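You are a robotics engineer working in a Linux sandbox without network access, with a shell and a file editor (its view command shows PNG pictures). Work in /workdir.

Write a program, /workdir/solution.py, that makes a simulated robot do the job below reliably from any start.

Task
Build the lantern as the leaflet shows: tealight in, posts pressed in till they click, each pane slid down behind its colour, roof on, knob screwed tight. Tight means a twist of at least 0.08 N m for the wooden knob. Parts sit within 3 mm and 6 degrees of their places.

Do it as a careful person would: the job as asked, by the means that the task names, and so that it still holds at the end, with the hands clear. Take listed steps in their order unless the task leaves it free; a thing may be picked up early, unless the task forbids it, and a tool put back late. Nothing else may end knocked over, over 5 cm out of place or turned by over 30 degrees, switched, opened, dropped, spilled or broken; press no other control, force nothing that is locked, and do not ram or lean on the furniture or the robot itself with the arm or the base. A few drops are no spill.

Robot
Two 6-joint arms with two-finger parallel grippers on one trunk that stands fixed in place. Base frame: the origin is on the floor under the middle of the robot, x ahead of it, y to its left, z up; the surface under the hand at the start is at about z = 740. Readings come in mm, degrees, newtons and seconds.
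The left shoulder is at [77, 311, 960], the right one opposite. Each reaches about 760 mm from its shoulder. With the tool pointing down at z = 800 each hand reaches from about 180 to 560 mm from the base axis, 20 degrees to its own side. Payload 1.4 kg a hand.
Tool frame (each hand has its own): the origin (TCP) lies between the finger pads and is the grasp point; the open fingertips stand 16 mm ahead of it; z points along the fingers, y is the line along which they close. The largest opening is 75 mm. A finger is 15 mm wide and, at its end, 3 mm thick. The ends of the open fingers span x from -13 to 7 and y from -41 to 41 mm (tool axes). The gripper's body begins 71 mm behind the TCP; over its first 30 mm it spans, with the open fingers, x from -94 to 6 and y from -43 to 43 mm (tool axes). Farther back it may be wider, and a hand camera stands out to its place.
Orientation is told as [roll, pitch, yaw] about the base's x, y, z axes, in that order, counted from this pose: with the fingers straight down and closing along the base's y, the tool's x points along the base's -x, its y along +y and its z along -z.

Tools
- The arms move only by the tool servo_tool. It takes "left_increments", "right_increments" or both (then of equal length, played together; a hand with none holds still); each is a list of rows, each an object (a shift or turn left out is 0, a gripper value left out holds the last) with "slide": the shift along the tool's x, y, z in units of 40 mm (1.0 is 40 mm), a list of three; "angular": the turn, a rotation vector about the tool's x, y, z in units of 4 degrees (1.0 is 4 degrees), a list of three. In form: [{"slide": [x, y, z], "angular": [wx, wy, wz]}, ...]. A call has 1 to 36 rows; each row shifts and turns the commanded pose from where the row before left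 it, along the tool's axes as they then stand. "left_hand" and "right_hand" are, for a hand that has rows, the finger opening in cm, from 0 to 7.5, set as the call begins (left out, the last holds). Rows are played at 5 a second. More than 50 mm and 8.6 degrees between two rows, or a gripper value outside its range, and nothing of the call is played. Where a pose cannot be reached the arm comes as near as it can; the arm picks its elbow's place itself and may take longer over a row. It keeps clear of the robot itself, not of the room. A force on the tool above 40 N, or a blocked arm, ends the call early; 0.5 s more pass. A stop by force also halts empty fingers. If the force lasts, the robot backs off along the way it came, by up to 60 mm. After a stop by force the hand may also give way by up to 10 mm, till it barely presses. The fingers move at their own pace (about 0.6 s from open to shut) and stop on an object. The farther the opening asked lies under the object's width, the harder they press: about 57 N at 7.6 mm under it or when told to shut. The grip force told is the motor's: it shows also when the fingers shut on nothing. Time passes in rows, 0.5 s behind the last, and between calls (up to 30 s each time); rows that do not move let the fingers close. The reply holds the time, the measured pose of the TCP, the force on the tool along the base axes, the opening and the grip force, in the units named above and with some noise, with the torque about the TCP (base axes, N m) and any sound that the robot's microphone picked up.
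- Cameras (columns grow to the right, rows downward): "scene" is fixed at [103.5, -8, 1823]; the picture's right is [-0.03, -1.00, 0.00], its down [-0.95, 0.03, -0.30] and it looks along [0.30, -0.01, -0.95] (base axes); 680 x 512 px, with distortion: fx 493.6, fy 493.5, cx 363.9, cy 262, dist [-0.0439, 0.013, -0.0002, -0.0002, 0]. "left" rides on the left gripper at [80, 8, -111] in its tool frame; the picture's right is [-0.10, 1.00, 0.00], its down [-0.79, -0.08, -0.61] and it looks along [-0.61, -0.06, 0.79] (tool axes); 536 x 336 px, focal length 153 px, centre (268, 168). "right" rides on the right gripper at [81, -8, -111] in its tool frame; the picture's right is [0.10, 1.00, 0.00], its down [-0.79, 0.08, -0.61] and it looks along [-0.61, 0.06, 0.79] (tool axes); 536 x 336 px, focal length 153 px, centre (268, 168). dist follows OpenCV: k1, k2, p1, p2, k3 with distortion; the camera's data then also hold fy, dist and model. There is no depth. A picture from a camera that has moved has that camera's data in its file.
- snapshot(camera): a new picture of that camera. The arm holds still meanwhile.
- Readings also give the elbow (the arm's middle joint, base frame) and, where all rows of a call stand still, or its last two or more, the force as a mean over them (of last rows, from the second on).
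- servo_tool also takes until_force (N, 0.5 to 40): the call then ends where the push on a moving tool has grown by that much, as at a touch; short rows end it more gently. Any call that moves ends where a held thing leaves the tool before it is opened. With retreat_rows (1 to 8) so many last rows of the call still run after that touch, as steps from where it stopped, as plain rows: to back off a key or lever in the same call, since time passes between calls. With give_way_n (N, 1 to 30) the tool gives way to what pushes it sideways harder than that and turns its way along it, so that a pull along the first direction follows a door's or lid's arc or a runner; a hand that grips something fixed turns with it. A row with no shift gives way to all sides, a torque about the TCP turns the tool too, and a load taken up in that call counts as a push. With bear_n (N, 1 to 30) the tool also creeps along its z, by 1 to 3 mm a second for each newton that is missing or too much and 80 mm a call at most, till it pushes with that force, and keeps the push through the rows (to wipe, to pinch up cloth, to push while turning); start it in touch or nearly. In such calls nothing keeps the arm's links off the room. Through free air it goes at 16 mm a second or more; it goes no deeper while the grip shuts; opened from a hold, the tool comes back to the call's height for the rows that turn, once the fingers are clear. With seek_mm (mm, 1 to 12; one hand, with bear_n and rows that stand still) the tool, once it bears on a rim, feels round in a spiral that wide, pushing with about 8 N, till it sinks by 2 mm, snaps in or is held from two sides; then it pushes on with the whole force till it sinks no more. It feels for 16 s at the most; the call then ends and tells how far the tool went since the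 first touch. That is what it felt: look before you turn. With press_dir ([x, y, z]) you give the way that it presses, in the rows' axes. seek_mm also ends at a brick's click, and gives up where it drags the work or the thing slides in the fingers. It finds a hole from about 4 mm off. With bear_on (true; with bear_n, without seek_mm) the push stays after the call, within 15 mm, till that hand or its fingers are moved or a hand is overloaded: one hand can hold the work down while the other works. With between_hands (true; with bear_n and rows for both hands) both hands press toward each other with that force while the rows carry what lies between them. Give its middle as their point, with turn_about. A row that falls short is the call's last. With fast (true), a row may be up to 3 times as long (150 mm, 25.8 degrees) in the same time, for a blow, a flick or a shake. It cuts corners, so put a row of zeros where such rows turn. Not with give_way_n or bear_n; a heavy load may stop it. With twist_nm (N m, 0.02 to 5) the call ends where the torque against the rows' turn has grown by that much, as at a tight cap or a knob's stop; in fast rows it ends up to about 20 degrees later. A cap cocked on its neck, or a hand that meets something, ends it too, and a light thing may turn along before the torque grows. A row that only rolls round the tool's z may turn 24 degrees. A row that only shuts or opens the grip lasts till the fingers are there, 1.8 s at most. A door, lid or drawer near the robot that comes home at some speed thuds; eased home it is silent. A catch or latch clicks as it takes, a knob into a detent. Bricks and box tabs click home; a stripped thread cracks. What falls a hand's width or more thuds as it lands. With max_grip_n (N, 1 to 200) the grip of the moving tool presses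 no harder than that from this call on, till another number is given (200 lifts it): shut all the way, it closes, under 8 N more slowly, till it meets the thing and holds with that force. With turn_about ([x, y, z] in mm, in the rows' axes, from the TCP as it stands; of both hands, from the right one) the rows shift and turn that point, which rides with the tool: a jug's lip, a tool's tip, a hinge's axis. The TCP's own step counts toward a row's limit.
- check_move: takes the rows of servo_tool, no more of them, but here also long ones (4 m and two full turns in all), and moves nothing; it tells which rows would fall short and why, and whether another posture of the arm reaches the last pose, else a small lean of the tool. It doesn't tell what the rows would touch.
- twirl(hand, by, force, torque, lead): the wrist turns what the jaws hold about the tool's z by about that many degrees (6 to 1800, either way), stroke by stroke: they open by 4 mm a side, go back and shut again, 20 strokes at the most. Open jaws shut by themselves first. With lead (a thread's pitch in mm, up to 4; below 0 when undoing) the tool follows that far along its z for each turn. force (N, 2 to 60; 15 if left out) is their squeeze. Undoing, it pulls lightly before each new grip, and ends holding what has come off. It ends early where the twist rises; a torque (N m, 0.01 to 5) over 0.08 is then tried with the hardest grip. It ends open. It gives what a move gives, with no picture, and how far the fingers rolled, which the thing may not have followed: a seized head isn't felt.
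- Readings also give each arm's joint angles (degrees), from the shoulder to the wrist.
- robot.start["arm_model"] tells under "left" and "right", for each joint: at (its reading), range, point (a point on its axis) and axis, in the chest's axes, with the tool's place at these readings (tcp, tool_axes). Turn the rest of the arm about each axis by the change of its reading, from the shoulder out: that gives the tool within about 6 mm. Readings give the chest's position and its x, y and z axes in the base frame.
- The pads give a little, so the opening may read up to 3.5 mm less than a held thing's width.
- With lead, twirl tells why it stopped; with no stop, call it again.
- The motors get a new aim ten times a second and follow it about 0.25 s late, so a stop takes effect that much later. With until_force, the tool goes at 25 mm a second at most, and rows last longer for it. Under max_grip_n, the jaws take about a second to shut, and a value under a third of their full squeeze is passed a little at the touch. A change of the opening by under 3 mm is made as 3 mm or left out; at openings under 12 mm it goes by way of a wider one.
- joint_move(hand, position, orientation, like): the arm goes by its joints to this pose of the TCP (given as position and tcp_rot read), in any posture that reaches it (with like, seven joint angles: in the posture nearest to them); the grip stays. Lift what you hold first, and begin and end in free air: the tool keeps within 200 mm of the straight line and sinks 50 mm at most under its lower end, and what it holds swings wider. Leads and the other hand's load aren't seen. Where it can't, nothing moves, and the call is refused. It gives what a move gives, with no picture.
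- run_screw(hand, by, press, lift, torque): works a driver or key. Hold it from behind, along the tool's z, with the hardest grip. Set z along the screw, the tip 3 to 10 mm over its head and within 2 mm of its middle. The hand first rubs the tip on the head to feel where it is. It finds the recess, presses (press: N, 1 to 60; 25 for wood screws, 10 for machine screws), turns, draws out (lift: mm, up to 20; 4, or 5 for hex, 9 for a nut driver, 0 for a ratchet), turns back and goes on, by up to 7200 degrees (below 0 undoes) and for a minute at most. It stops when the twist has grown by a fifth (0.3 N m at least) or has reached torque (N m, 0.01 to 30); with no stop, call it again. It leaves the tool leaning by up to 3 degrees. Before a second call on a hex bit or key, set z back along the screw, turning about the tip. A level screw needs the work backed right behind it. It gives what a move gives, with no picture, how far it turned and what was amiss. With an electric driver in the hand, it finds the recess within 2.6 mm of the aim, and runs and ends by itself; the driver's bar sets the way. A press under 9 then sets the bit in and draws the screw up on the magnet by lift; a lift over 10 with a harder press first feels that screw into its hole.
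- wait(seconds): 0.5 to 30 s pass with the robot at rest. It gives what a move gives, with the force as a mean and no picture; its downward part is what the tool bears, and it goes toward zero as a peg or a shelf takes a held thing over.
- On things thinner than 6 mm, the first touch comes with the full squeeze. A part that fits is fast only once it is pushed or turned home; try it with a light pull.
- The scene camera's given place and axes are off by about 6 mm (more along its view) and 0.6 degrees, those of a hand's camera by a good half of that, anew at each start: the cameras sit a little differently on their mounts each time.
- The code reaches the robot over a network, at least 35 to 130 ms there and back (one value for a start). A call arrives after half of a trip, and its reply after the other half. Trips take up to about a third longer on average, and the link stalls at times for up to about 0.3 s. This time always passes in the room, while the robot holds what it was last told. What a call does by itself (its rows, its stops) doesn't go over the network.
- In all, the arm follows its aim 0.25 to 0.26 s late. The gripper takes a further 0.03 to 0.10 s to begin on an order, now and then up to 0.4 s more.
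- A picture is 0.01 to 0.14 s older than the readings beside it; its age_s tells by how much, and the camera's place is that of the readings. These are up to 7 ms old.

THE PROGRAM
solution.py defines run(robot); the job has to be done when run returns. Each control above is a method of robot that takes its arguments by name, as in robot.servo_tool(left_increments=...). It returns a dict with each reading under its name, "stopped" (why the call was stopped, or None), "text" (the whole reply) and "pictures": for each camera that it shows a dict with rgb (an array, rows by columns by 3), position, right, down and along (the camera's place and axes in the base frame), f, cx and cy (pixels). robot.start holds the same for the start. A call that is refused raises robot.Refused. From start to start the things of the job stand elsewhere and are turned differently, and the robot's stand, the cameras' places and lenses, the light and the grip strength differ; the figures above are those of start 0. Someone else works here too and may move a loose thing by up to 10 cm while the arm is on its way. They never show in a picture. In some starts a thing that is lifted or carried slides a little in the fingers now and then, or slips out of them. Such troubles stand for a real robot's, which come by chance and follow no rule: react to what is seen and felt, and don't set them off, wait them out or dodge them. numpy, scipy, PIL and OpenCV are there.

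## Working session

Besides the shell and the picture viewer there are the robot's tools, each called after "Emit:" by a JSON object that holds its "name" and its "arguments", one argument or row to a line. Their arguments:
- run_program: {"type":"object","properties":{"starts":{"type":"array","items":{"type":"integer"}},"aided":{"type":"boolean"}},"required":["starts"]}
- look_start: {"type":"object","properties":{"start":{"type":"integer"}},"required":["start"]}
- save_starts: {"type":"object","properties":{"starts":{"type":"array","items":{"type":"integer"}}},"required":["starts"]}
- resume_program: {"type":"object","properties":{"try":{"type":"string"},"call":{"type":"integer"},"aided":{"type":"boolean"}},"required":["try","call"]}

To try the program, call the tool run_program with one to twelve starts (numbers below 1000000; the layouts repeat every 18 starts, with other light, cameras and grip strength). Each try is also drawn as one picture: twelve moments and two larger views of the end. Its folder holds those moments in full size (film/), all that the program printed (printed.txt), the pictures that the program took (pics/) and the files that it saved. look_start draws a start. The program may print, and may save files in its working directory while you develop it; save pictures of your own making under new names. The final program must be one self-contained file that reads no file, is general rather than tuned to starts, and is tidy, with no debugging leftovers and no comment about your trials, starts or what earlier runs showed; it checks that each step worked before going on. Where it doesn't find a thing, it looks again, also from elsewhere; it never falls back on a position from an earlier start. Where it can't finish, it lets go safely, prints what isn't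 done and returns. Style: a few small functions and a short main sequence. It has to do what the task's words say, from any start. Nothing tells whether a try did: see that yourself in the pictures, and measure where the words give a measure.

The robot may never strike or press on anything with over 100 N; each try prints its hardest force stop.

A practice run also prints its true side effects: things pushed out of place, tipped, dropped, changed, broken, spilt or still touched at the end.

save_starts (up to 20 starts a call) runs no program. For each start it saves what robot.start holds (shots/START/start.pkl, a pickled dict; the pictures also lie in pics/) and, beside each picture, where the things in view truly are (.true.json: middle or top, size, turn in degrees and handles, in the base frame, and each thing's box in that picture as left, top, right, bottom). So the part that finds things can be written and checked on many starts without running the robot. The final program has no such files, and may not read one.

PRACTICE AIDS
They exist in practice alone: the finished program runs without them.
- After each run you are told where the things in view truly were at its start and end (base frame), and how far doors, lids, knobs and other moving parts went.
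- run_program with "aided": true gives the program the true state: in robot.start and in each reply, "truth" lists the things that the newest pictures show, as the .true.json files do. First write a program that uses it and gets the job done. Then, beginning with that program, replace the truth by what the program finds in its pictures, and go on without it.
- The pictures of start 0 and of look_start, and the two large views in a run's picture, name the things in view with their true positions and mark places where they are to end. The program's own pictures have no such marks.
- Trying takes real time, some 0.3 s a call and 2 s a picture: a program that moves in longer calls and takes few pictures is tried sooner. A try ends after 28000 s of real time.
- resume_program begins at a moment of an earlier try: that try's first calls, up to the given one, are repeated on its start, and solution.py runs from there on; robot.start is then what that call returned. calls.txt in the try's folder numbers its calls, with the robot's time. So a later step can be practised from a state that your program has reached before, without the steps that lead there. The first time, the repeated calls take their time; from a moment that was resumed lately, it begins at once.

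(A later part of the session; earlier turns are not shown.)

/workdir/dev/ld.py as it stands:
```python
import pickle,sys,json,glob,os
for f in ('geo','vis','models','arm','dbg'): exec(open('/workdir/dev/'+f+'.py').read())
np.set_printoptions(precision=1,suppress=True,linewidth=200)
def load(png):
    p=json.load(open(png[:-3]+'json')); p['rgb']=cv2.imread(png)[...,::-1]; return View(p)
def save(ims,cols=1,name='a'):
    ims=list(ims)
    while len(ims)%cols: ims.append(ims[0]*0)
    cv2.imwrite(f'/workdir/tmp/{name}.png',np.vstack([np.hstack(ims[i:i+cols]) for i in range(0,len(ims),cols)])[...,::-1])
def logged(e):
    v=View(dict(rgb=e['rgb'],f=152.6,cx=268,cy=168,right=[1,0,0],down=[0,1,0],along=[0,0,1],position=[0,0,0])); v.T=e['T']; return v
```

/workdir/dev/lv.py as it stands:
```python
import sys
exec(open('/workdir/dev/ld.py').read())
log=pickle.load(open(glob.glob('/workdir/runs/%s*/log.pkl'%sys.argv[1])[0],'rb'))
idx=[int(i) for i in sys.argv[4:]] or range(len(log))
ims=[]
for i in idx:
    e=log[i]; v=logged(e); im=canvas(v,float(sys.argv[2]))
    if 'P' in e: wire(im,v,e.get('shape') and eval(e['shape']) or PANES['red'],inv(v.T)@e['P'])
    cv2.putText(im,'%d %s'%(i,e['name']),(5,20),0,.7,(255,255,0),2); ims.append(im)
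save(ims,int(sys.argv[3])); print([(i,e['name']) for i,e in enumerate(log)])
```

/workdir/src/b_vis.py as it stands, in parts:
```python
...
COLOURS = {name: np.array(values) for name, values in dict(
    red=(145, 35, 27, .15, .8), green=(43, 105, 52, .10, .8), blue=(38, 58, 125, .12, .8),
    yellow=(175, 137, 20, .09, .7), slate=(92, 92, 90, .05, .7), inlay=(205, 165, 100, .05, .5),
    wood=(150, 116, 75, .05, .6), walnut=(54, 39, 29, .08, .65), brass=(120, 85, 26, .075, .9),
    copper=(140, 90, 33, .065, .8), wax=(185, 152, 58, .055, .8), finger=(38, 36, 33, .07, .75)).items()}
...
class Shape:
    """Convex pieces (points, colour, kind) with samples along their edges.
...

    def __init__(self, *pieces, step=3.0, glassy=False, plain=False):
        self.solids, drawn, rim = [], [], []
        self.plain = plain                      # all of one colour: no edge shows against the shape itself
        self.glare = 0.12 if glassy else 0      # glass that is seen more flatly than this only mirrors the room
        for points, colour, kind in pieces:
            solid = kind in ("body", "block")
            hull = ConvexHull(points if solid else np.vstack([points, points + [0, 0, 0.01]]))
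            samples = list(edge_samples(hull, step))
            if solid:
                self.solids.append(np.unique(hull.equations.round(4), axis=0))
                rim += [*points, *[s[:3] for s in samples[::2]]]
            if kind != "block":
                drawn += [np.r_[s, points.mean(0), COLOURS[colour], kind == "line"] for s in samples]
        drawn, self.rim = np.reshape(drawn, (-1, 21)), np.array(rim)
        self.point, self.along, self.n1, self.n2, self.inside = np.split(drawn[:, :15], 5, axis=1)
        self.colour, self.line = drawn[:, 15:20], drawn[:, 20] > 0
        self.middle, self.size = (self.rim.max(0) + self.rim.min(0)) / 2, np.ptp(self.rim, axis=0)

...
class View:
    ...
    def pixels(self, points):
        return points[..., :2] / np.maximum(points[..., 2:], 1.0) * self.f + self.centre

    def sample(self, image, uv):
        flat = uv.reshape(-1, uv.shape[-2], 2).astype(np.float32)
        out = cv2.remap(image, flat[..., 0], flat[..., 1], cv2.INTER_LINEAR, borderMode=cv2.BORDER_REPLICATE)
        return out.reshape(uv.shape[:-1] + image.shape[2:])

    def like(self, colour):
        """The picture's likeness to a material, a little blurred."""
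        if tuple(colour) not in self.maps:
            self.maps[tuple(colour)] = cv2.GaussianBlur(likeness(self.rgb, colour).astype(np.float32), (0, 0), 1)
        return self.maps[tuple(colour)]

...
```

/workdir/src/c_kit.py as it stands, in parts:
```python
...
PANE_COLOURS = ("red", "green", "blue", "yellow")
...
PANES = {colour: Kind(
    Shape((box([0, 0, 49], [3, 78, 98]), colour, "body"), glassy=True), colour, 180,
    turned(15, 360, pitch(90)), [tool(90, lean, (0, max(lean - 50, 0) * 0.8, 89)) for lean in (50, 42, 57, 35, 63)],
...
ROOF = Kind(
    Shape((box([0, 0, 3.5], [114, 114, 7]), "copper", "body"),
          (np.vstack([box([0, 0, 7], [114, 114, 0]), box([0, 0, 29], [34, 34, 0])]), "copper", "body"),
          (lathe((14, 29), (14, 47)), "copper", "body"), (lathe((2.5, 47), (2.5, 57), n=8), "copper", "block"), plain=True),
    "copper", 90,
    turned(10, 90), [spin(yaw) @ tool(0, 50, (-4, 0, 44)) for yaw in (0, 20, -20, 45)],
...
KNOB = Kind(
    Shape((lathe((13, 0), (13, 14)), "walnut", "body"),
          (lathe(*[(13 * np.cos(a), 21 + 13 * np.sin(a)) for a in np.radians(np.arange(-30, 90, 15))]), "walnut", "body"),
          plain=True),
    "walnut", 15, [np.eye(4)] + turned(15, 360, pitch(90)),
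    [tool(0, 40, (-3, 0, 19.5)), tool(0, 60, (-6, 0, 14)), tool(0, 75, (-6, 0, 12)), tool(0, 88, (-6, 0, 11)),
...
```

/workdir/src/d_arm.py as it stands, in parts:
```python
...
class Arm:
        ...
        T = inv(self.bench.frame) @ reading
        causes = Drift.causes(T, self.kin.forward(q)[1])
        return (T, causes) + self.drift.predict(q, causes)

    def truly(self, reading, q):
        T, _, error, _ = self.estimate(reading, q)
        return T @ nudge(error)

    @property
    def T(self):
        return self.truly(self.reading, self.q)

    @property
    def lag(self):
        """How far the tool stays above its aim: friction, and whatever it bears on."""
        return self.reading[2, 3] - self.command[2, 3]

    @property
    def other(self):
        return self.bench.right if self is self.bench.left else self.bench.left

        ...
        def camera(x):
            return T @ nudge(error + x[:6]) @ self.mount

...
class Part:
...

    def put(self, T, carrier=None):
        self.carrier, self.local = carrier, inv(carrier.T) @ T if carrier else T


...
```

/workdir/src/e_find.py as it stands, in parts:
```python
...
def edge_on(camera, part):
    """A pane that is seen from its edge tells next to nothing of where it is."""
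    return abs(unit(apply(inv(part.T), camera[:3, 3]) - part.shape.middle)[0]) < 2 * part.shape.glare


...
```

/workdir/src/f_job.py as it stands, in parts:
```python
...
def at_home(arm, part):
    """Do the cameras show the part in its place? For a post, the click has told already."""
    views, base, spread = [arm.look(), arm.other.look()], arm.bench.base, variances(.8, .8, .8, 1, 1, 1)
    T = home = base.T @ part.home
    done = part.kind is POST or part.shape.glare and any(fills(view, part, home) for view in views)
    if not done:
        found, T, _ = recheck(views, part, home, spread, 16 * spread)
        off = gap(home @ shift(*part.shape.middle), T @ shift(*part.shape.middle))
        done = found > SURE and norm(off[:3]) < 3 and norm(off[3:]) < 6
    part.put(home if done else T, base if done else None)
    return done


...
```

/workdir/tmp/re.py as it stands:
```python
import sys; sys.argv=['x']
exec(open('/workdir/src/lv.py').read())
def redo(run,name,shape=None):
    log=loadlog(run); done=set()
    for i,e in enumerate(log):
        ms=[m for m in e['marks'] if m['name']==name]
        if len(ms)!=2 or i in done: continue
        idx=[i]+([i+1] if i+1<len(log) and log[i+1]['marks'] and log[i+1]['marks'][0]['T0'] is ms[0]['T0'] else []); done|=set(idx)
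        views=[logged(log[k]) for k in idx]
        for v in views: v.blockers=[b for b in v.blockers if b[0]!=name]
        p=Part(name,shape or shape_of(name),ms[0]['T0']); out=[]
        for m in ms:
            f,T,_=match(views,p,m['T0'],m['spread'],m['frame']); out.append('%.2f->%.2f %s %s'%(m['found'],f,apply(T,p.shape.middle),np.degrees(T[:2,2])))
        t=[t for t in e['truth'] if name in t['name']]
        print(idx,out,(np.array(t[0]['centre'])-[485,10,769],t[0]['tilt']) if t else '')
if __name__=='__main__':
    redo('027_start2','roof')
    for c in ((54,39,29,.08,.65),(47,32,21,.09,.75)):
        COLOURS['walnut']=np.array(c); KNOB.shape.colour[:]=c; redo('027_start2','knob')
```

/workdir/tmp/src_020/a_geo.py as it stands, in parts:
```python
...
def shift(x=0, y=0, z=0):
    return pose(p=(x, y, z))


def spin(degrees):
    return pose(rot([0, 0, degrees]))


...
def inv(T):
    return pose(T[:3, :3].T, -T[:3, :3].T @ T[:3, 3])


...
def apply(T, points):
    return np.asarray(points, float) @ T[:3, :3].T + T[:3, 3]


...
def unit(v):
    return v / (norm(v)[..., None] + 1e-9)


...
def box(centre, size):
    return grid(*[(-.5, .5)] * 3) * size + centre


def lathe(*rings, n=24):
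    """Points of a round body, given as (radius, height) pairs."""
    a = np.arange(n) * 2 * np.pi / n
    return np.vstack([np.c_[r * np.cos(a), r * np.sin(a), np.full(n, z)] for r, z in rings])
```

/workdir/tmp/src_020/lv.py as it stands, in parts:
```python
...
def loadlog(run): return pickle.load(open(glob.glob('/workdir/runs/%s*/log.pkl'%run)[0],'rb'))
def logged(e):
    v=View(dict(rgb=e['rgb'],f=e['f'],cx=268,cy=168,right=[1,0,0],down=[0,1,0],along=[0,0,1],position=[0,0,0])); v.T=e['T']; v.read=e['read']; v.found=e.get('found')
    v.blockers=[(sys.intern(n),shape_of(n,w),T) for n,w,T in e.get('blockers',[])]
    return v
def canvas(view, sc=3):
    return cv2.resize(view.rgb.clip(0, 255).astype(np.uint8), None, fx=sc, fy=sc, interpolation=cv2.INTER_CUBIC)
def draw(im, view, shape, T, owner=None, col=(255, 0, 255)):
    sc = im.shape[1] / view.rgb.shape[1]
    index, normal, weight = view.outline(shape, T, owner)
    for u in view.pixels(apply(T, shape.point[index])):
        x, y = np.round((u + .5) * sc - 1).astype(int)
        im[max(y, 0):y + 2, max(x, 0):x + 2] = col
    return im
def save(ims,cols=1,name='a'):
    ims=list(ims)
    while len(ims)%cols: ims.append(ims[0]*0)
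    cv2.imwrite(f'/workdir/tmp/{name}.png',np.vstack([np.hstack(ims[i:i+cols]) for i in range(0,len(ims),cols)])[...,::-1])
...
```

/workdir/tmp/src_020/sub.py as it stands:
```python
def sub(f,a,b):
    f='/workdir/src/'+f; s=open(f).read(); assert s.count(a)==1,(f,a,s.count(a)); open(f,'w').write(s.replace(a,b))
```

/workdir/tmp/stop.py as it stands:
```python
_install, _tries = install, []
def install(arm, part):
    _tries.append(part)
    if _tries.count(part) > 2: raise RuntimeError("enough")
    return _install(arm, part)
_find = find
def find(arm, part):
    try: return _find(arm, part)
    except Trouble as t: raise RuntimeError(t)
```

```bash
cd /workdir; mv tmp/re.py tmp/redo.py; rm -rf tmp/__pycache__; python tmp/redo.py
```

```text
[12] ['0.57->0.66 [-52.7 224.5   9.8] [0.3 0.1]', '0.58->0.67 [-53.  224.5  10. ] [0.2 0.1]'] (array([-51., 224.,   8.]), 0)
[13] ['0.43->0.44 [-53.3 224.2   9.8] [ 0.  -0.1]', '0.44->0.45 [-53.7 223.8  10.2] [ 0.1 -0.3]'] (array([-51., 224.,   8.]), 0)
[14] ['0.44->0.50 [-55.3 224.5   8.5] [ 2.9 -0.1]', '0.45->0.56 [-55.8 224.2   8.8] [ 3.4 -0.5]'] (array([-51., 224.,   8.]), 0)
[15] ['0.41->0.49 [-56.5 224.   39.1] [6.2 0.7]', '0.43->0.56 [-53.  225.4  36.3] [6.7 1.7]'] (array([-52., 224.,  40.]), 1)
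[16, 17] ['0.35->0.43 [ -9.    3.3 143.8] [ 2.  -0.5]', '0.36->0.43 [ -8.4   3.3 143.4] [ 2.3 -0.4]'] (array([ -7.,   2., 146.]), 4)
[18, 19] ['0.33->0.41 [ -4.6   0.4 131.4] [ 2.1 -0.3]', '0.34->0.41 [ -4.1   0.5 131.1] [ 2.2 -0.3]'] (array([ -3.,  -1., 135.]), 4)
[20, 21] ['0.39->0.54 [ -1.7   2.8 132.4] [ 1.7 -1.4]', '0.34->0.55 [ -1.3   2.5 132.1] [ 1.7 -1.2]'] (array([  0.,   2., 132.]), 1)
[22, 23] ['0.46->0.46 [  0.2   0.2 122.5] [ 0.6 -0.5]', '0.46->0.46 [  0.2   0.4 122.5] [ 0.7 -0.4]'] (array([  1.,  -1., 122.]), 0)
[27] ['0.46->0.47 [ 20.4 371.7  -4. ] [-0.9  0.2]', '0.49->0.51 [ 11.  373.8  -0.8] [0.5 1.1]'] (array([ 21., 370.,  -3.]), 0)
[28, 29] ['0.39->0.52 [ 21.  371.5  -4.3] [-1.1  0.3]', '0.48->0.54 [ 21.1 371.4  -4.3] [-2.   0.9]'] (array([ 21., 370.,  -3.]), 0)
[31] ['0.47->0.50 [ 20.4 372.   -4.3] [-1.  -0.2]', '0.47->0.44 [ 12.1 369.7  -1.6] [-1.2  1.6]'] (array([ 21., 370.,  -3.]), 0)
[32] ['0.47->0.48 [ 20.1 372.7  -4.1] [-1.  -0.2]', '0.46->0.47 [ 19.9 372.7  -4. ] [-0.7 -0. ]'] (array([ 21., 370.,  -3.]), 0)
[33, 34] ['0.21->0.42 [ 19.8 371.8  -3.5] [-1.2 -0.1]', '0.31->0.42 [ 19.  371.6  -2.1] [-1.8 -0.9]'] (array([ 21., 370.,  -3.]), 0)
[27] ['0.46->0.74 [ 20.4 371.7  -4. ] [-0.8  0.3]', '0.49->0.73 [ 20.5 371.7  -4.1] [0.1 0.3]'] (array([ 21., 370.,  -3.]), 0)
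[28, 29] ['0.39->0.78 [ 21.1 371.5  -4.4] [-1.   0.4]', '0.48->0.75 [ 21.3 371.5  -4.5] [-1.   0.8]'] (array([ 21., 370.,  -3.]), 0)
[31] ['0.47->0.69 [ 20.6 372.   -4.2] [-1.  -0.3]', '0.47->0.70 [ 21.7 372.3  -4.8] [-0.4 -0.6]'] (array([ 21., 370.,  -3.]), 0)
[32] ['0.47->0.74 [ 20.1 372.7  -4.1] [-1.1 -0.2]', '0.46->0.73 [ 19.9 372.7  -4. ] [-1.1 -0. ]'] (array([ 21., 370.,  -3.]), 0)
[33, 34] ['0.21->0.63 [ 19.6 372.   -3.5] [-1.3 -0.1]', '0.31->0.65 [ 19.5 372.   -3.4] [-2.1  0.4]'] (array([ 21., 370.,  -3.]), 0)
```

```bash
cd /workdir; sed -i 's/walnut=(54, 39, 29, .08, .65)/walnut=(48, 33, 22, .09, .75)/' src/b_vis.py; cat > tmp/z.py <<'EOF'
import sys; sys.argv=['x']
exec(open('/workdir/src/lv.py').read())
log=loadlog('027_start2'); ims=[]
for i,T in ((14,shift(-51,224.3,-20)@spin(28.7)),(22,shift(.3,-.5,94))):
    e=log[i]; v=logged(e); v.blockers=[b for b in v.blockers if b[0]!='roof']
    c=v.pixels(apply(inv(v.T)@T,ROOF.shape.middle)); sc=4; r=115
    x,y=(c*sc).astype(int); y=max(y,60*sc)
    im=canvas(v,sc); draw(im,v,ROOF.shape,inv(v.T)@T,None)
    lk=cv2.resize((v.like(COLOURS['copper'])*255).astype(np.uint8),None,fx=sc,fy=sc)[...,None].repeat(3,2)
    ims+=[a[y-60*sc:y+60*sc,x-r*sc:x+r*sc] for a in (im,lk)]
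    pts=apply(inv(v.T)@T,[[-57,0,3],[-50,-30,11],[-30,0,22],[-14,0,38],[0,-57,3],[0,57,3]]); print(v.sample(v.rgb,v.pixels(pts)))
save(ims,2)
EOF
python tmp/z.py
```

```text
[[103.5  65.2  22.1]
 [112.7  71.4  25.3]
 [ 98.6  69.5  31.2]
 [133.6  87.2  35.3]
 [126.6  90.6  45.8]
 [129.5  95.7  60.1]]
[[106.6  69.9  26.1]
 [160.8 105.5  41.8]
 [146.6 103.2  50.4]
 [107.8  68.1  22.3]
 [127.3  93.9  56.9]
 [130.8  91.2  51.1]]
```

View /workdir/tmp/a.png

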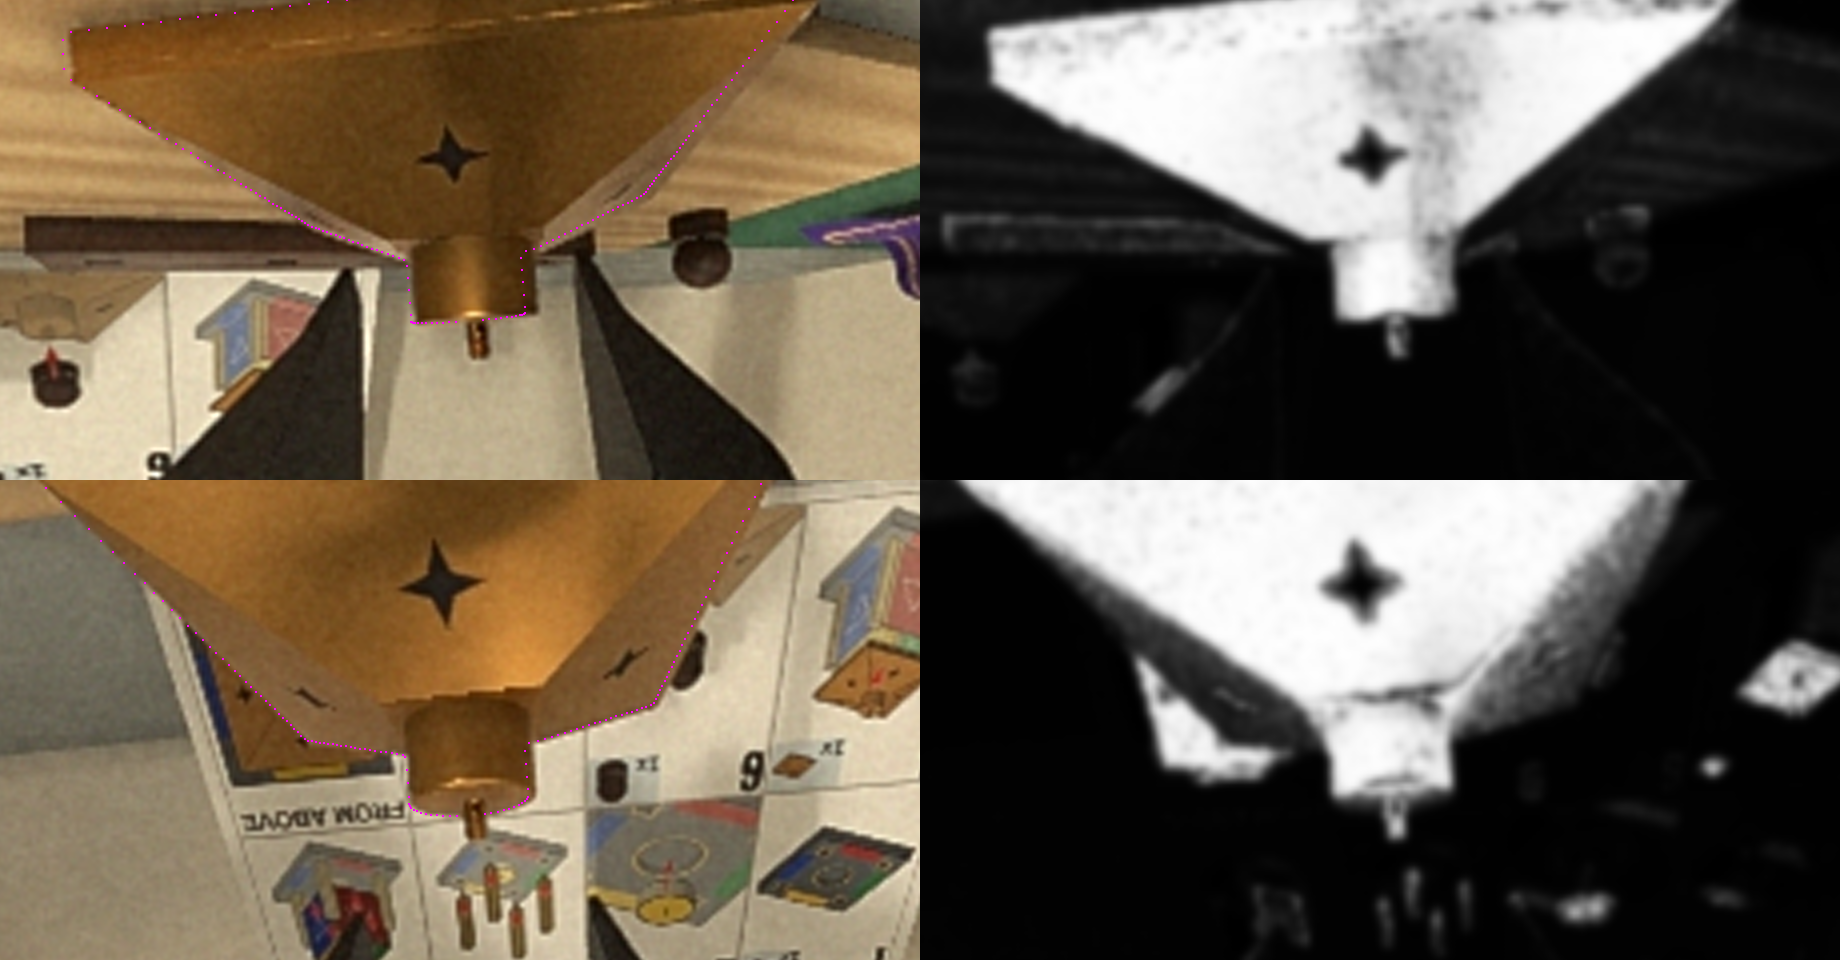

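```bash
cd /workdir; cat > tmp/z.py <<'EOF'
__name__='x'
exec(open('/workdir/tmp/redo.py').read())
KNOB.shape.plain=False; redo('027_start2','knob')
for g,r in ((0,14.5),(.2,14.5),(.3,15),(.4,15.3)):
    s=Shape((np.vstack([box([0,0,3.5],[114,114,7]),box([0,0,29],[34,34,0])]),'copper','body'),(lathe((r,29),(r,47)),'copper','body'),(lathe((2.5,47),(2.5,57),n=8),'copper','block')); s.glare=g
    print(g,r); redo('027_start2','roof',s)
EOF
python tmp/z.py
```

```text
[27] ['0.46->0.63 [ 20.4 371.7  -4.1] [-0.8  0.3]', '0.49->0.67 [ 20.4 371.7  -4.1] [-2.2  0.8]'] (array([ 21., 370.,  -3.]), 0)
[28, 29] ['0.39->0.67 [ 21.1 371.5  -4.4] [-1.1  0.3]', '0.48->0.66 [ 21.3 371.4  -4.4] [-1.7  0.8]'] (array([ 21., 370.,  -3.]), 0)
[31] ['0.47->0.62 [ 20.5 372.   -4.3] [-0.9 -0.3]', '0.47->0.62 [ 21.7 372.3  -4.8] [-0.2 -0.6]'] (array([ 21., 370.,  -3.]), 0)
[32] ['0.47->0.65 [ 20.1 372.7  -4.1] [-1.  -0.2]', '0.46->0.64 [ 20.  372.7  -4.1] [-0.6  0. ]'] (array([ 21., 370.,  -3.]), 0)
[33, 34] ['0.21->0.54 [ 19.6 372.   -3.5] [-1.3 -0.1]', '0.31->0.56 [ 19.5 372.   -3.3] [-2.5  0.1]'] (array([ 21., 370.,  -3.]), 0)
0 14.5
[12] ['0.57->0.65 [-52.7 224.6   9.7] [0.  0.1]', '0.58->0.65 [-52.9 224.5   9.9] [0.1 0.1]'] (array([-51., 224.,   8.]), 0)
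[13] ['0.43->0.49 [-53.2 224.6   9.8] [-0.3  0. ]', '0.44->0.49 [-53.3 224.4   9.9] [-0.3 -0. ]'] (array([-51., 224.,   8.]), 0)
[14] ['0.44->0.49 [-53.5 225.6   8.6] [ 0.6 -0.3]', '0.45->0.57 [-56.1 224.4   9. ] [ 3.1 -0.5]'] (array([-51., 224.,   8.]), 0)
[15] ['0.41->0.46 [-56.3 224.3  39.4] [5.7 0.6]', '0.43->0.50 [-54.8 225.1  37.7] [6.6 1.2]'] (array([-52., 224.,  40.]), 1)
[16, 17] ['0.35->0.46 [ -7.7   3.6 147. ] [-3.1 -0.2]', '0.36->0.46 [ -7.9   3.4 147.4] [-3.8 -0.2]'] (array([ -7.,   2., 146.]), 4)
[18, 19] ['0.33->0.37 [ -4.8   0.5 131.8] [ 1.8 -0.3]', '0.34->0.43 [ -3.4   0.4 135.1] [-3.9 -0. ]'] (array([ -3.,  -1., 135.]), 4)
[20, 21] ['0.39->0.45 [ -2.3   2.3 131.6] [ 1.4 -0.7]', '0.34->0.50 [ -1.4   2.5 132.3] [ 1.5 -1.3]'] (array([  0.,   2., 132.]), 1)
[22, 23] ['0.46->0.54 [  0.8   0.6 122.1] [ 0.1 -0.6]', '0.46->0.53 [  0.7   0.7 122.1] [ 0.2 -0.6]'] (array([  1.,  -1., 122.]), 0)
0.2 14.5
[12] ['0.57->0.67 [-52.6 224.7   9.6] [0.1 0.1]', '0.58->0.66 [-52.7 224.6   9.7] [0.2 0.1]'] (array([-51., 224.,   8.]), 0)
[13] ['0.43->0.60 [-52.8 225.1   9.4] [-0.4 -0.1]', '0.44->0.64 [-52.6 225.1   9.2] [-0.3 -0.1]'] (array([-51., 224.,   8.]), 0)
[14] ['0.44->0.74 [-53.7 225.4   9.7] [-0.3 -0.3]', '0.45->0.75 [-53.4 225.5   9.7] [-0.7 -0.3]'] (array([-51., 224.,   8.]), 0)
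[15] ['0.41->0.74 [-56.7 223.7  42.1] [ 3.3 -0.7]', '0.43->0.78 [-55.7 224.2  42. ] [ 2.7 -1. ]'] (array([-52., 224.,  40.]), 1)
[16, 17] ['0.35->0.67 [ -8.5   3.2 147.2] [-2.7 -0.1]', '0.36->0.68 [ -8.5   3.1 147.6] [-3.4 -0.1]'] (array([ -7.,   2., 146.]), 4)
[18, 19] ['0.33->0.65 [ -4.    0.6 135. ] [-2.8  0.1]', '0.34->0.67 [ -4.    0.5 135.4] [-3.5  0. ]'] (array([ -3.,  -1., 135.]), 4)
[20, 21] ['0.39->0.61 [ -1.9   2.5 132.8] [ 1.2 -1.3]', '0.34->0.60 [ -1.4   2.5 132.8] [ 1.1 -1.2]'] (array([  0.,   2., 132.]), 1)
[22, 23] ['0.46->0.54 [  0.5   0.4 122.3] [ 0.3 -0.5]', '0.46->0.58 [  0.9   0.8 122. ] [ 0.3 -0.5]'] (array([  1.,  -1., 122.]), 0)
0.3 15
[12] ['0.57->0.66 [-52.8 224.6   9.8] [-0.   0.1]', '0.58->0.66 [-53.1 224.5  10.1] [-0.5  0.4]'] (array([-51., 224.,   8.]), 0)
[13] ['0.43->0.79 [-52.9 224.6   9.5] [-0.2  0.1]', '0.44->0.76 [-52.9 224.6   9.3] [0.1 0.3]'] (array([-51., 224.,   8.]), 0)
[14] ['0.44->0.73 [-54.2 224.9   9.8] [-0.  -0.2]', '0.45->0.72 [-55.4 224.3   9.8] [1.  0.2]'] (array([-51., 224.,   8.]), 0)
[15] ['0.41->0.70 [-56.6 223.7  42. ] [ 3.4 -0.7]', '0.43->0.72 [-56.2 223.9  42.1] [ 2.9 -0.9]'] (array([-52., 224.,  40.]), 1)
[16, 17] ['0.35->0.71 [ -8.6   3.2 147.3] [-2.7 -0.1]', '0.36->0.71 [ -8.5   3.1 147.6] [-3.4 -0.1]'] (array([ -7.,   2., 146.]), 4)
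[18, 19] ['0.33->0.68 [ -4.1   0.6 135. ] [-2.7  0.1]', '0.34->0.68 [ -3.7   0.4 135.4] [-3.6  0.1]'] (array([ -3.,  -1., 135.]), 4)
[20, 21] ['0.39->0.65 [ -2.6   2.4 133. ] [ 1.3 -1.5]', '0.34->0.63 [ -2.5   2.4 133. ] [ 1.2 -1.5]'] (array([  0.,   2., 132.]), 1)
[22, 23] ['0.46->0.63 [  0.3   0.4 122.4] [ 0.7 -0.4]', '0.46->0.63 [  0.3   0.5 122.3] [ 0.7 -0.6]'] (array([  1.,  -1., 122.]), 0)
0.4 15.3
[12] ['0.57->0.64 [-52.8 224.4  10.1] [-0.4 -0.1]', '0.58->0.63 [-53.5 224.1  10.3] [-0.1  0.8]'] (array([-51., 224.,   8.]), 0)
[13] ['0.43->0.66 [-53.2 224.5   9.8] [-0.2  0.1]', '0.44->0.66 [-53.3 224.3   9.9] [-0.4  0.2]'] (array([-51., 224.,   8.]), 0)
[14] ['0.44->0.69 [-54.1 225.    9.9] [-0.2 -0.3]', '0.45->0.69 [-53.7 225.4   9.8] [-0.4 -0.6]'] (array([-51., 224.,   8.]), 0)
[15] ['0.41->0.68 [-56.7 223.8  42. ] [ 3.3 -0.7]', '0.43->0.71 [-55.8 224.3  41.9] [ 2.8 -0.9]'] (array([-52., 224.,  40.]), 1)
[16, 17] ['0.35->0.69 [ -8.7   3.4 147.1] [-2.3 -0.1]', '0.36->0.73 [ -8.7   3.2 147.6] [-3.2 -0.1]'] (array([ -7.,   2., 146.]), 4)
[18, 19] ['0.33->0.69 [ -4.5   0.6 134.9] [-2.3  0.1]', '0.34->0.71 [ -4.1   0.5 135.4] [-3.4  0.1]'] (array([ -3.,  -1., 135.]), 4)
[20, 21] ['0.39->0.65 [ -2.4   2.4 132.9] [ 1.3 -1.5]', '0.34->0.62 [ -2.1   2.5 132.9] [ 1.2 -1.4]'] (array([  0.,   2., 132.]), 1)
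[22, 23] ['0.46->0.68 [  0.2   0.5 122.4] [ 0.8 -0.5]', '0.46->0.69 [ -0.2   0.8 122.6] [ 1.  -1.2]'] (array([  1.,  -1., 122.]), 0)
```

```bash
cd /workdir/src; python - <<'EOF'
exec(open('/workdir/src/sub.py').read())
sub('b_vis.py', "step=3.0, glassy=False, plain=False):", "step=3.0, glare=0.0, plain=False):")
sub('b_vis.py', '''        self.plain = plain                      # all of one colour: no edge shows against the shape itself
        self.glare = 0.12 if glassy else 0      # glass that is seen more flatly than this only mirrors the room
''', '''        self.plain = plain      # all of one colour: no edge shows against the shape itself
        self.glare = glare      # a shiny face that is seen more flatly than this only mirrors the room
''')
sub('c_kit.py', "glassy=True)", "glare=0.12)")
sub('c_kit.py', '''    Shape((box([0, 0, 3.5], [114, 114, 7]), "copper", "body"),
          (np.vstack([box([0, 0, 7], [114, 114, 0]), box([0, 0, 29], [34, 34, 0])]), "copper", "body"),
          (lathe((14, 29), (14, 47)), "copper", "body"), (lathe((2.5, 47), (2.5, 57), n=8), "copper", "block"), plain=True),
''', '''    Shape((np.vstack([box([0, 0, 3.5], [114, 114, 7]), box([0, 0, 29], [34, 34, 0])]), "copper", "body"),
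          (lathe((15, 29), (15, 47)), "copper", "body"), (lathe((2.5, 47), (2.5, 57), n=8), "copper", "block"), glare=0.28),
''')
sub('e_find.py', "    return abs(unit(apply(inv(part.T), camera[:3, 3]) - part.shape.middle)[0]) < 2 * part.shape.glare",
 "    return part.is_pane and abs(unit(apply(inv(part.T), camera[:3, 3]) - part.shape.middle)[0]) < 0.24")
sub('f_job.py', "part.shape.glare and any", "part.is_pane and any")
sub('d_arm.py', '''    def put(self, T, carrier=None):''', '''    @property
    def is_pane(self):
        return self.kind.colour in PANE_COLOURS

    def put(self, T, carrier=None):''')
EOF
ls ../runs/027_start2/*.pkl; ./mk.sh /workdir/runs/027_start2/cp_419.pkl ../tmp/stop.py
```

```text
../runs/027_start2/calls.pkl
../runs/027_start2/cp_329.pkl
../runs/027_start2/cp_368.pkl
../runs/027_start2/cp_419.pkl
../runs/027_start2/log.pkl
1282 ../solution.py
```

```bash
cd /workdir; head -5 runs/027_start2/calls.txt; tail -3 runs/027_start2/calls.txt
```

```text
1 2.2 s servo_tool
2 2.2 s snapshot
3 4.4 s servo_tool
4 4.5 s snapshot
5 6.4 s servo_tool
446 477.4 s snapshot
447 479.9 s servo_tool
448 479.9 s snapshot
```

Emit:
{"name": "resume_program", "arguments": {
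  "try": "027_start2",
  "call": 419,
  "aided": true
}}

```text
start 2: the program ran to its end; ended at 927 s after 190 calls; force stops 0; side effects: none; picture: runs/028_start2/film.png
truly, at the start (base frame, mm): beeswax tealight middle [510.0, -380.0, 756.0], turned -113.0 degrees; red glass pane middle [442.0, -265.0, 798.0], turned -90.0 degrees; blue glass pane middle [542.0, -150.0, 798.0], turned -90.0 degrees; yellow glass pane middle [442.0, -155.0, 798.0], turned -90.0 degrees; green glass pane middle [542.0, -260.0, 798.0], turned -90.0 degrees; lantern roof middle [434.0, 234.0, 777.0], turned -61.0 degrees; grooved lantern post middle [553.0, 325.0, 807.0], turned -90.0 degrees; grooved lantern post middle [553.0, 265.0, 807.0], turned -90.0 degrees; grooved lantern post middle [553.0, 205.0, 807.0], turned -90.0 degrees; grooved lantern post middle [553.0, 145.0, 807.0], turned -90.0 degrees; wooden knob middle [505.0, 380.0, 766.0], turned -90.0 degrees; purple moon cloth middle [418.0, 605.0, 763.0], its own corners [[350.0, 643.0, 740.0], [337.0, 532.0, 741.0], [557.0, 514.0, 740.0], [476.0, 714.0, 740.0]], 38% lying open; slate lantern base middle [485.0, 10.0, 759.0], turned -90.0 degrees; lantern board middle [485.0, 10.0, 752.0], turned -90.0 degrees
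truly, at the end (base frame, mm): red glass pane middle [444.0, 8.0, 818.0], turned -90.0 degrees; blue glass pane middle [489.0, -36.0, 818.0], turned -180.0 degrees; green glass pane middle [488.0, 51.0, 818.0], turned -180.0 degrees; lantern roof middle [489.0, 7.0, 891.0], turned -89.0 degrees; grooved lantern post middle [445.0, 51.0, 814.0], turned -90.0 degrees; grooved lantern post middle [445.0, -37.0, 814.0], turned -90.0 degrees; grooved lantern post middle [533.0, 52.0, 814.0], turned -90.0 degrees; grooved lantern post middle [533.0, -36.0, 814.0], turned -90.0 degrees; wooden knob middle [489.0, 7.0, 927.0], turned -75.0 degrees; slate lantern base middle [489.0, 7.0, 759.0], turned -90.0 degrees; lantern board middle [487.0, 9.0, 752.0], turned -90.0 degrees; lantern leaflet middle [724.0, 57.0, 873.0], turned -92.0 degrees

[602 920s]     fingers l 40 -> 40.0 0.0
[603 920s]     look l 26 0.89 jump [ 0.3  0.  -0.3 -0.1  0.   0.1] base [ 1.3 -1.7  0.1]
[606 922s]     look l 27 0.92 jump [ 0.2  0.  -0.3  0.   0.   0. ] base [ 1.3 -1.7  0.1]
[607 922s]     look r 28 0.74 jump [ 0.   0.4  0.1 -0.   0.   0. ] base [ 1.5 -2.6 -0. ]
[607 922s]      at_home knob [27, 28] 0.75 (0.75 0.75) moved [ 0.6  1.3  0.2  0.1 -0.1  0. ] | est [  2.2  -1.4 157.9] true [  3.  -3. 158.] tilt 0
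[607 922s]     swing lack 1.07 2 [ -3.1  22.6 188.9]
[608 924s]     swing l [ -3.9  22.6 227. ] yaw 5 lean 40 lag [-0.8 -0.  -1.9]
[609 927s]     swing l [-70.9 191.3 200.7] yaw -64 lean 55 lag [-0.9  1.3  0.7]
[609 927s] END cpu 7 wall 1096
```

```bash
cd /workdir; grep -v -E "swing " runs/028_start2/printed.txt | cut -c1-200 | head -120
```

```text
[419 0s] ===== knob 10
[422 447s]     look l 0 0.81 jump [-0.7  1.4 -0.8 -0.1 -0.  -0.2] base [ 0.3 -1.4 -0.1]
[422 447s]    spot knob 0 True [ 20.1 370.3 -20.1   0.   -0.1  -0.1] [80.9 42.7 47.4 51.8 70.3 49.7]
[424 450s]     look l 1 0.81 jump [ 0.3 -1.3  1.3  0.1 -0.   0.1] base [-0.  -1.2  0.1]
[424 450s]    spot knob 1 True [ 20.3 371.1 -20.5   0.   -0.3   0.9] [86.8 86.8 51.3 43.6 53.7 48.4 61.3]
[424 450s]   plan knob 3.2 yaw 1 lean 40 -> yaw 15 lean 40 cpu 2
[426 453s]     look l 2 0.79 jump [ 0.6 -1.2  0.7  0.1  0.1  0. ] base [ 0.  -1.1  0.1]
[426 453s]      confirm knob [2] 0.76 (0.76 0.76) moved [ 0.4  0.4 -0.8 -0.1  0.1  0. ] | est [ 20.6 371.5  -4.5] true [ 20. 370.  -3.] tilt 0
[428 454s]     look l 3 0.86 jump [-0.8  0.5 -0.3 -0.  -0.  -0.1] base [-0.1 -1.   0.2]
[428 454s]      confirm knob [3] 0.74 (0.74 0.74) moved [-0.2 -0.   0.1 -0.1 -0.1 -0.3] | est [ 20.4 371.5  -4.4] true [ 20. 370.  -3.] tilt 0
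[430 456s]     look l 4 0.75 jump [-0.2  0.5  0.2 -0.   0.  -0. ] base [-0.1 -0.9  0.2]
[430 456s]      confirm knob [4] 0.71 (0.71 0.68) moved [ 0.1 -0.2  0.6  0.  -0.1  0.3] | est [ 20.5 371.3  -3.8] true [ 20. 370.  -3.] tilt 0
[430 456s]     settled [-0.4 -0.3 -0.4] [ 0.2  0.2 -0. ] lag [-0.6 -1.   0.2]
[431 458s]     fingers l 0 -> 24.9 26.0
[433 460s]     look l 5 0.79 jump [ 0.2  0.8  0.2 -0.1  0.  -0. ] base [ 0.1 -0.9  0.1]
[433 460s]      watch knob [5] 0.71 (0.71 0.73) moved [-0.2 -0.1 -0.1  0.  -0.2 -0. ] | est [ 21.5 370.7  29.4] true [ 20. 370.  30.] tilt 0
[436 464s]     look l 6 0.90 jump [ 0.8 -0.2  0.3 -0.1 -0.1  0.1] base [ 0.1 -0.9  0.1]
[437 464s]     look r 7 0.78 jump [-0.  -0.1 -0.1  0.   0.   0. ] base [ 0.3 -1.3 -0.1]
[437 464s]      watch knob [6, 7] 0.68 (0.68 0.70) moved [-0.1 -0.   0.3  0.  -0.  -0. ] | est [ -1.   -3.1 186.7] true [ -2.  -4. 187.] tilt 1
[439 465s]     look l 8 0.90 jump [ 0.3 -0.1  0.3 -0.1  0.   0. ] base [ 0.3 -0.9 -0.1]
[440 465s]     look r 9 0.77 jump [-0. -0. -0.  0.  0.  0.] base [ 0.3 -1.2 -0.2]
[440 465s]      watch knob [8, 9] 0.79 (0.79 0.79) moved [-0.1 -0.1  0.2 -0.  -0.   0. ] | est [ -1.5  -3.  172.9] true [ -2.  -4. 173.] tilt 1
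[443 468s]     settled [ 0.5  0.  -0.5] [ 0.1  0.  -0.1] lag [-1.1 -1.6 -3. ]
[444 469s]       sink [0.9 0.1 7. ] [-0.2 -0.   0. ] lag [-0.3 -1.5 -1. ] limit 5.0 F [ 4.1 -4.5  1.3]
[445 470s]       sink [0.1 0.1 1.8] [-0.  -0.1 -0. ] lag [-0.5 -1.5 -2.6] limit 5.0 F [ 5.2 -5.   1.4]
[446 471s]       sink [-0.   1.5 -0.7] [ 0.3 -0.2  0.1] lag [-0.7 -0.3 -1.6] limit 5.0 F [ 4.7 -5.   1.9]
[447 472s]       sink [-0.   1.7 -1.5] [ 0.2 -0.5  0. ] lag [-0.8  0.9  1. ] limit 5.0 F [ 4.4 -5.7  6.2]
[448 473s]       sink [ 1.9  1.7 -2.3] [ 0.4 -0.3  0.3] lag [1.  2.  3.7] limit 5.0 F [-6.2  7.   2.7]
[449 474s]       sink [ 1.6  1.4 -2.7] [ 0.3 -0.6 -0.1] lag [1.9 2.7 6.9] limit 5.0 F [-3.   1.6  7.9]
[450 481s]       stroke [  0.    0.6 165.5] yaw -85 lean 40 lag [-0.1 -1.5  2.2] M [0.02, -0.08, 0.04] 24.8
[451 483s]     fingers l 40 -> 39.8 0.0
[452 483s]     look l 10 0.80 jump [ 0.5  0.4 -0.2  0.   0.3  0. ] base [ 0.3 -1.2 -0.2]
[454 489s]     look l 11 0.89 jump [-0.6  0.2  0.2 -0.  -0.1 -0.1] base [ 0.3 -1.2 -0.2]
[454 489s]     settled [ 0.1 -0.2  0.7] [ 0.5 -0.3  0.2] lag [-0.4 -0.6  0.4]
[455 492s]     fingers l 0 -> 24.9 27.4
[456 499s]       stroke [ -0.3   0.6 167.4] yaw -85 lean 45 lag [-0.3 -1.2  3.7] M [-0.06, -0.31, 0.07] 24.9
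[457 502s]     fingers l 40 -> 39.9 0.0
[460 509s]     settled [ 0.3 -0.4 -0.3] [ 0.1  0.2 -0.2] lag [ 0.7 -2.1  0. ]
[461 512s]     fingers l 0 -> 24.9 27.1
[462 519s]       stroke [ -0.2   1.6 165. ] yaw -85 lean 45 lag [-0.2 -0.2  1.7] M [0.01, -0.15, 0.12] 25.1
[463 521s]     fingers l 40 -> 40.0 0.2
[464 527s]     settled [ 0.2 -0.6 -0.2] [ 0.9 -0.1  0.2] lag [ 0.2 -0.6 -0.2]
[465 529s]     fingers l 0 -> 24.9 27.1
[466 537s]       stroke [ -0.6   0.5 165.5] yaw -85 lean 45 lag [-0.6 -1.3  2.5] M [0.18, -0.17, 0.07] 24.9
[467 539s]     fingers l 40 -> 39.9 0.1
[468 539s]     look l 12 0.85 jump [ 0.   0.4  0.  -0.   0.   0.1] base [ 0.3 -1.2 -0.2]
[470 546s]     look l 13 0.92 jump [-0.2 -0.1 -0.3 -0.  -0.   0.1] base [ 0.3 -1.2 -0.2]
[472 547s]     settled [-0.   0.1 -0.1] [-0.1  0.3  0. ] lag [ 0.2 -1.  -0.1]
[473 550s]     fingers l 0 -> 24.9 28.0
[474 557s]       stroke [  0.5   2.5 162.9] yaw -85 lean 45 lag [0.5 0.8 0.2] M [0.11, -0.01, 0.07] 24.9
[475 559s]     fingers l 40 -> 39.9 0.0
[479 568s]     settled [ 0.4 -0.2  0.3] [-0.1  0.  -0. ] lag [ 0.8 -0.5 -1.9]
[480 570s]     fingers l 0 -> 25.1 26.1
[481 578s]       stroke [  0.2   0.5 165.1] yaw -85 lean 45 lag [ 0.2 -1.2  2.8] M [0.1, -0.04, 0.08] 25.1
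[482 580s]     fingers l 40 -> 40.0 0.1
[485 588s]     settled [ 0.5 -0.6  0.4] [0.  0.1 0. ] lag [ 1.  -2.6  0.2]
[486 590s]     fingers l 0 -> 24.9 27.9
[487 598s]       stroke [  0.1   0.8 164.3] yaw -86 lean 45 lag [-0.  -0.9  2.3] M [-0.12, -0.27, 0.05] 24.9
[488 600s]     fingers l 40 -> 39.9 0.0
[489 600s]     look l 14 0.77 jump [ 0.   0.1  0.  -0.   0.  -0. ] base [ 0.3 -1.2 -0.2]
[491 607s]     look l 15 0.91 jump [-0.2  0.1  0.  -0.  -0.  -0.1] base [ 0.3 -1.2 -0.2]
[492 608s]     settled [-0.3 -0.7 -0.5] [0.1 0.  0. ] lag [-0.  -2.3 -0.6]
[493 610s]     fingers l 0 -> 24.9 27.1
[494 618s]       stroke [  0.    1.6 162. ] yaw -85 lean 45 lag [-0.  -0.1  0.3] M [-0.01, -0.01, 0.11] 24.9
[495 620s]     fingers l 40 -> 39.9 0.1
[499 628s]     settled [ 0.  -0.4  0.3] [-0.1  0.   0. ] lag [ 0.7 -2.7 -0.1]
[500 630s]     fingers l 0 -> 25.1 26.7
[501 640s]       stroke [  0.6   0.6 162.8] yaw -86 lean 45 lag [ 0.5 -1.2  1.4] M [-0.02, -0.08, 0.07] 25.1
[502 642s]     fingers l 40 -> 40.0 0.0
[504 649s]     settled [-0.1 -0.8 -0.3] [-0.   0.2  0. ] lag [ 0.3 -2.2 -1. ]
[505 651s]     fingers l 0 -> 25.1 27.9
[506 658s]       stroke [  0.2   1.8 161.9] yaw -85 lean 45 lag [0.2 0.1 0.9] M [0.19, -0.1, 0.04] 24.9
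[507 660s]     fingers l 40 -> 39.9 0.1
[508 660s]     look l 16 0.66 jump [ 0.   0.1 -0.  -0.   0.1  0. ] base [ 0.3 -1.2 -0.2]
[510 666s]     look l 17 0.88 jump [-0.1  0.  -0.1 -0.  -0.  -0. ] base [ 0.3 -1.2 -0.2]
[513 668s]     settled [-0.8 -0.1 -1. ] [-0.1  0.1  0. ] lag [-0.2 -2.  -1.8]
[514 671s]     fingers l 0 -> 24.9 28.0
[515 678s]       stroke [  0.3   1.  163.1] yaw -85 lean 45 lag [ 0.2 -0.8  2.5] M [0.09, -0.04, 0.07] 24.9
[516 681s]     fingers l 40 -> 39.9 0.1
[520 689s]     settled [-0.2  0.7 -1.3] [-0.4  0.  -0. ] lag [ 1.4 -2.6 -2.5]
[521 691s]     fingers l 0 -> 25.1 25.2
[522 698s]       stroke [  0.8   0.9 162.4] yaw -86 lean 45 lag [ 0.7 -0.9  2.1] M [0.01, -0.24, 0.05] 25.1
[523 700s]     fingers l 40 -> 40.0 0.0
[525 707s]     settled [ 0.1 -0.8 -0.2] [ 0.   0.2 -0. ] lag [ 0.7 -2.1 -0.4]
[526 709s]     fingers l 0 -> 24.9 27.3
[527 717s]       stroke [  0.7   0.1 162.2] yaw -85 lean 45 lag [ 0.6 -1.6  2.3] M [-0.03, -0.13, 0.05] 24.9
[528 720s]     fingers l 40 -> 39.9 0.1
[529 720s]     look l 18 0.73 jump [-0. -0. -0.  0.  0. -0.] base [ 0.3 -1.2 -0.2]
[531 726s]     look l 19 0.89 jump [ 0.1  0.1 -0.2 -0.   0.   0. ] base [ 0.3 -1.2 -0.2]
[532 727s]     settled [ 0.2 -0.6  0.4] [ 0.   0.3 -0. ] lag [ 1.  -2.3 -0.9]
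[533 729s]     fingers l 0 -> 24.8 27.7
[534 738s]       stroke [  1.1   0.8 162.8] yaw -85 lean 45 lag [ 1.  -0.9  3.1] M [0.07, -0.22, 0.05] 24.8
[535 740s]     fingers l 40 -> 39.8 0.1
[539 749s]     settled [ 0.1  0.8 -1.6] [-0.1  0.   0.2] lag [ 0.8 -1.4 -4.1]
[540 751s]     fingers l 0 -> 25.1 26.2
[541 759s]       stroke [  1.2   0.5 160.5] yaw -85 lean 45 lag [ 1.1 -1.2  1.2] M [-0.03, -0.2, 0.06] 25.1
[542 762s]     fingers l 40 -> 40.0 0.1
[545 769s]     settled [-0.2 -0.8  0.3] [0.1 0.1 0.2] lag [-0.2 -3.9 -2. ]
[546 772s]     fingers l 0 -> 24.9 27.3
[547 779s]       stroke [  0.8   0.2 162. ] yaw -85 lean 45 lag [ 0.7 -1.6  3. ] M [0.13, 0.02, 0.03] 24.9
[548 782s]     fingers l 40 -> 39.9 0.1
[549 782s]     look l 20 0.65 jump [ 0. -0. -0.  0.  0. -0.] base [ 0.3 -1.2 -0.2]
[551 788s]     look l 21 0.90 jump [ 0.1  0.2  0.  -0.   0.  -0. ] base [ 0.3 -1.2 -0.2]
[554 790s]     settled [-0.8  0.6 -1.8] [-0.5  0.1  0.3] lag [-0.8 -3.  -4.2]
[555 792s]     fingers l 0 -> 24.9 27.3
[556 801s]       stroke [  0.8   0.4 161.1] yaw -85 lean 45 lag [ 0.8 -1.3  2.4] M [-0.12, -0.04, 0.12] 24.9
[557 804s]     fingers l 40 -> 39.9 0.0
[561 812s]     settled [-0.5  0.2 -1.9] [-0.1  0.1  0.1] lag [ 0.4 -2.9 -4.1]
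[562 814s]     fingers l 0 -> 25.1 25.7
[563 822s]       stroke [  1.1   1.4 158.5] yaw -85 lean 45 lag [ 1.1 -0.3  0.2] M [0.17, 0.05, 0.06] 25.1
[564 824s]     fingers l 40 -> 40.0 0.0
[568 832s]     settled [ 1.  -0.2  1.5] [-0.2  0.  -0.1] lag [ 0.4 -3.4 -0.6]
[569 835s]     fingers l 0 -> 24.8 27.7
[570 843s]       stroke [  1.3   0.1 162.1] yaw -85 lean 45 lag [ 1.3 -1.6  4.1] M [-0.05, 0.03, 0.05] 24.8
[571 846s]     fingers l 40 -> 39.8 0.2
[572 846s]     look l 22 0.60 jump [-0.  -0.1 -0.   0.   0.  -0. ] base [ 0.3 -1.2 -0.2]
[574 851s]     look l 23 0.86 jump [ 0.2  0.1 -0.1 -0.   0.   0. ] base [ 0.3 -1.2 -0.2]
[577 854s]     settled [-1.7  0.  -1.9] [-0.3  0.3  0.1] lag [ 0.2 -3.1 -3.7]
[578 856s]     fingers l 0 -> 24.9 26.7
[579 866s]       stroke [  1.4   0.7 159.4] yaw -85 lean 45 lag [ 1.3 -1.   1.4] M [-0.03, 0.0, -0.01] 24.9
```

```bash
cd /workdir; grep -v -E "swing " runs/028_start2/printed.txt | cut -c1-200 | sed -n '121,150p'
```

```text
[580 868s]     fingers l 40 -> 39.9 0.1
[584 876s]     settled [ 0.2  0.1 -0.2] [-0.1 -0.   0. ] lag [ 0.3 -3.1 -3.2]
[585 879s]     fingers l 0 -> 25.1 26.6
[586 885s]       stroke [  1.6   0.3 159.1] yaw -85 lean 45 lag [ 1.5 -1.4  1.1] M [-0.11, -0.07, 0.04] 25.1
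[587 888s]     fingers l 40 -> 40.0 0.1
[591 896s]     settled [-0.7 -0.2 -0.1] [-0.3 -0.   0.1] lag [ 0.8 -3.7 -3.1]
[592 899s]     fingers l 0 -> 24.9 27.6
[593 907s]    !! stopped in row 22 (left hand): the torque grew by the amount asked; the commanded pose is now the measured one []
[593 907s]       stroke [ -0.7  -0.9 162.2] yaw -57 lean 46 lag [0. 0. 0.] M [-0.08, 0.0, -0.14] 25.1
[595 910s]     fingers l 40 -> 40.0 0.0
[596 910s]     look l 24 0.86 jump [ 0.9  0.8  0.1 -0.3  0.2 -0.1] base [ 1.3 -1.7  0.1]
[598 914s]     look l 25 0.88 jump [0.4 0.  0.  0.1 0.1 0. ] base [ 1.3 -1.7  0.1]
[598 914s]     settled [-0.1  0.5 -0.3] [-0.  -0.1 -0. ] lag [ 0.2  0.5 -0. ]
[599 916s]     fingers l 0 -> 24.9 27.6
[600 917s]    !! stopped in row 3 (left hand): the torque grew by the amount asked; the commanded pose is now the measured one []
[600 917s]       stroke [ -1.   -1.5 160.4] yaw 12 lean 45 lag [0. 0. 0.] M [-0.04, -0.08, -0.09] 25.1
[602 920s]     fingers l 40 -> 40.0 0.0
[603 920s]     look l 26 0.89 jump [ 0.3  0.  -0.3 -0.1  0.   0.1] base [ 1.3 -1.7  0.1]
[606 922s]     look l 27 0.92 jump [ 0.2  0.  -0.3  0.   0.   0. ] base [ 1.3 -1.7  0.1]
[607 922s]     look r 28 0.74 jump [ 0.   0.4  0.1 -0.   0.   0. ] base [ 1.5 -2.6 -0. ]
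[607 922s]      at_home knob [27, 28] 0.75 (0.75 0.75) moved [ 0.6  1.3  0.2  0.1 -0.1  0. ] | est [  2.2  -1.4 157.9] true [  3.  -3. 158.] tilt 0
[609 927s] END cpu 7 wall 1096 
                                                                                                                                                                                                        
```

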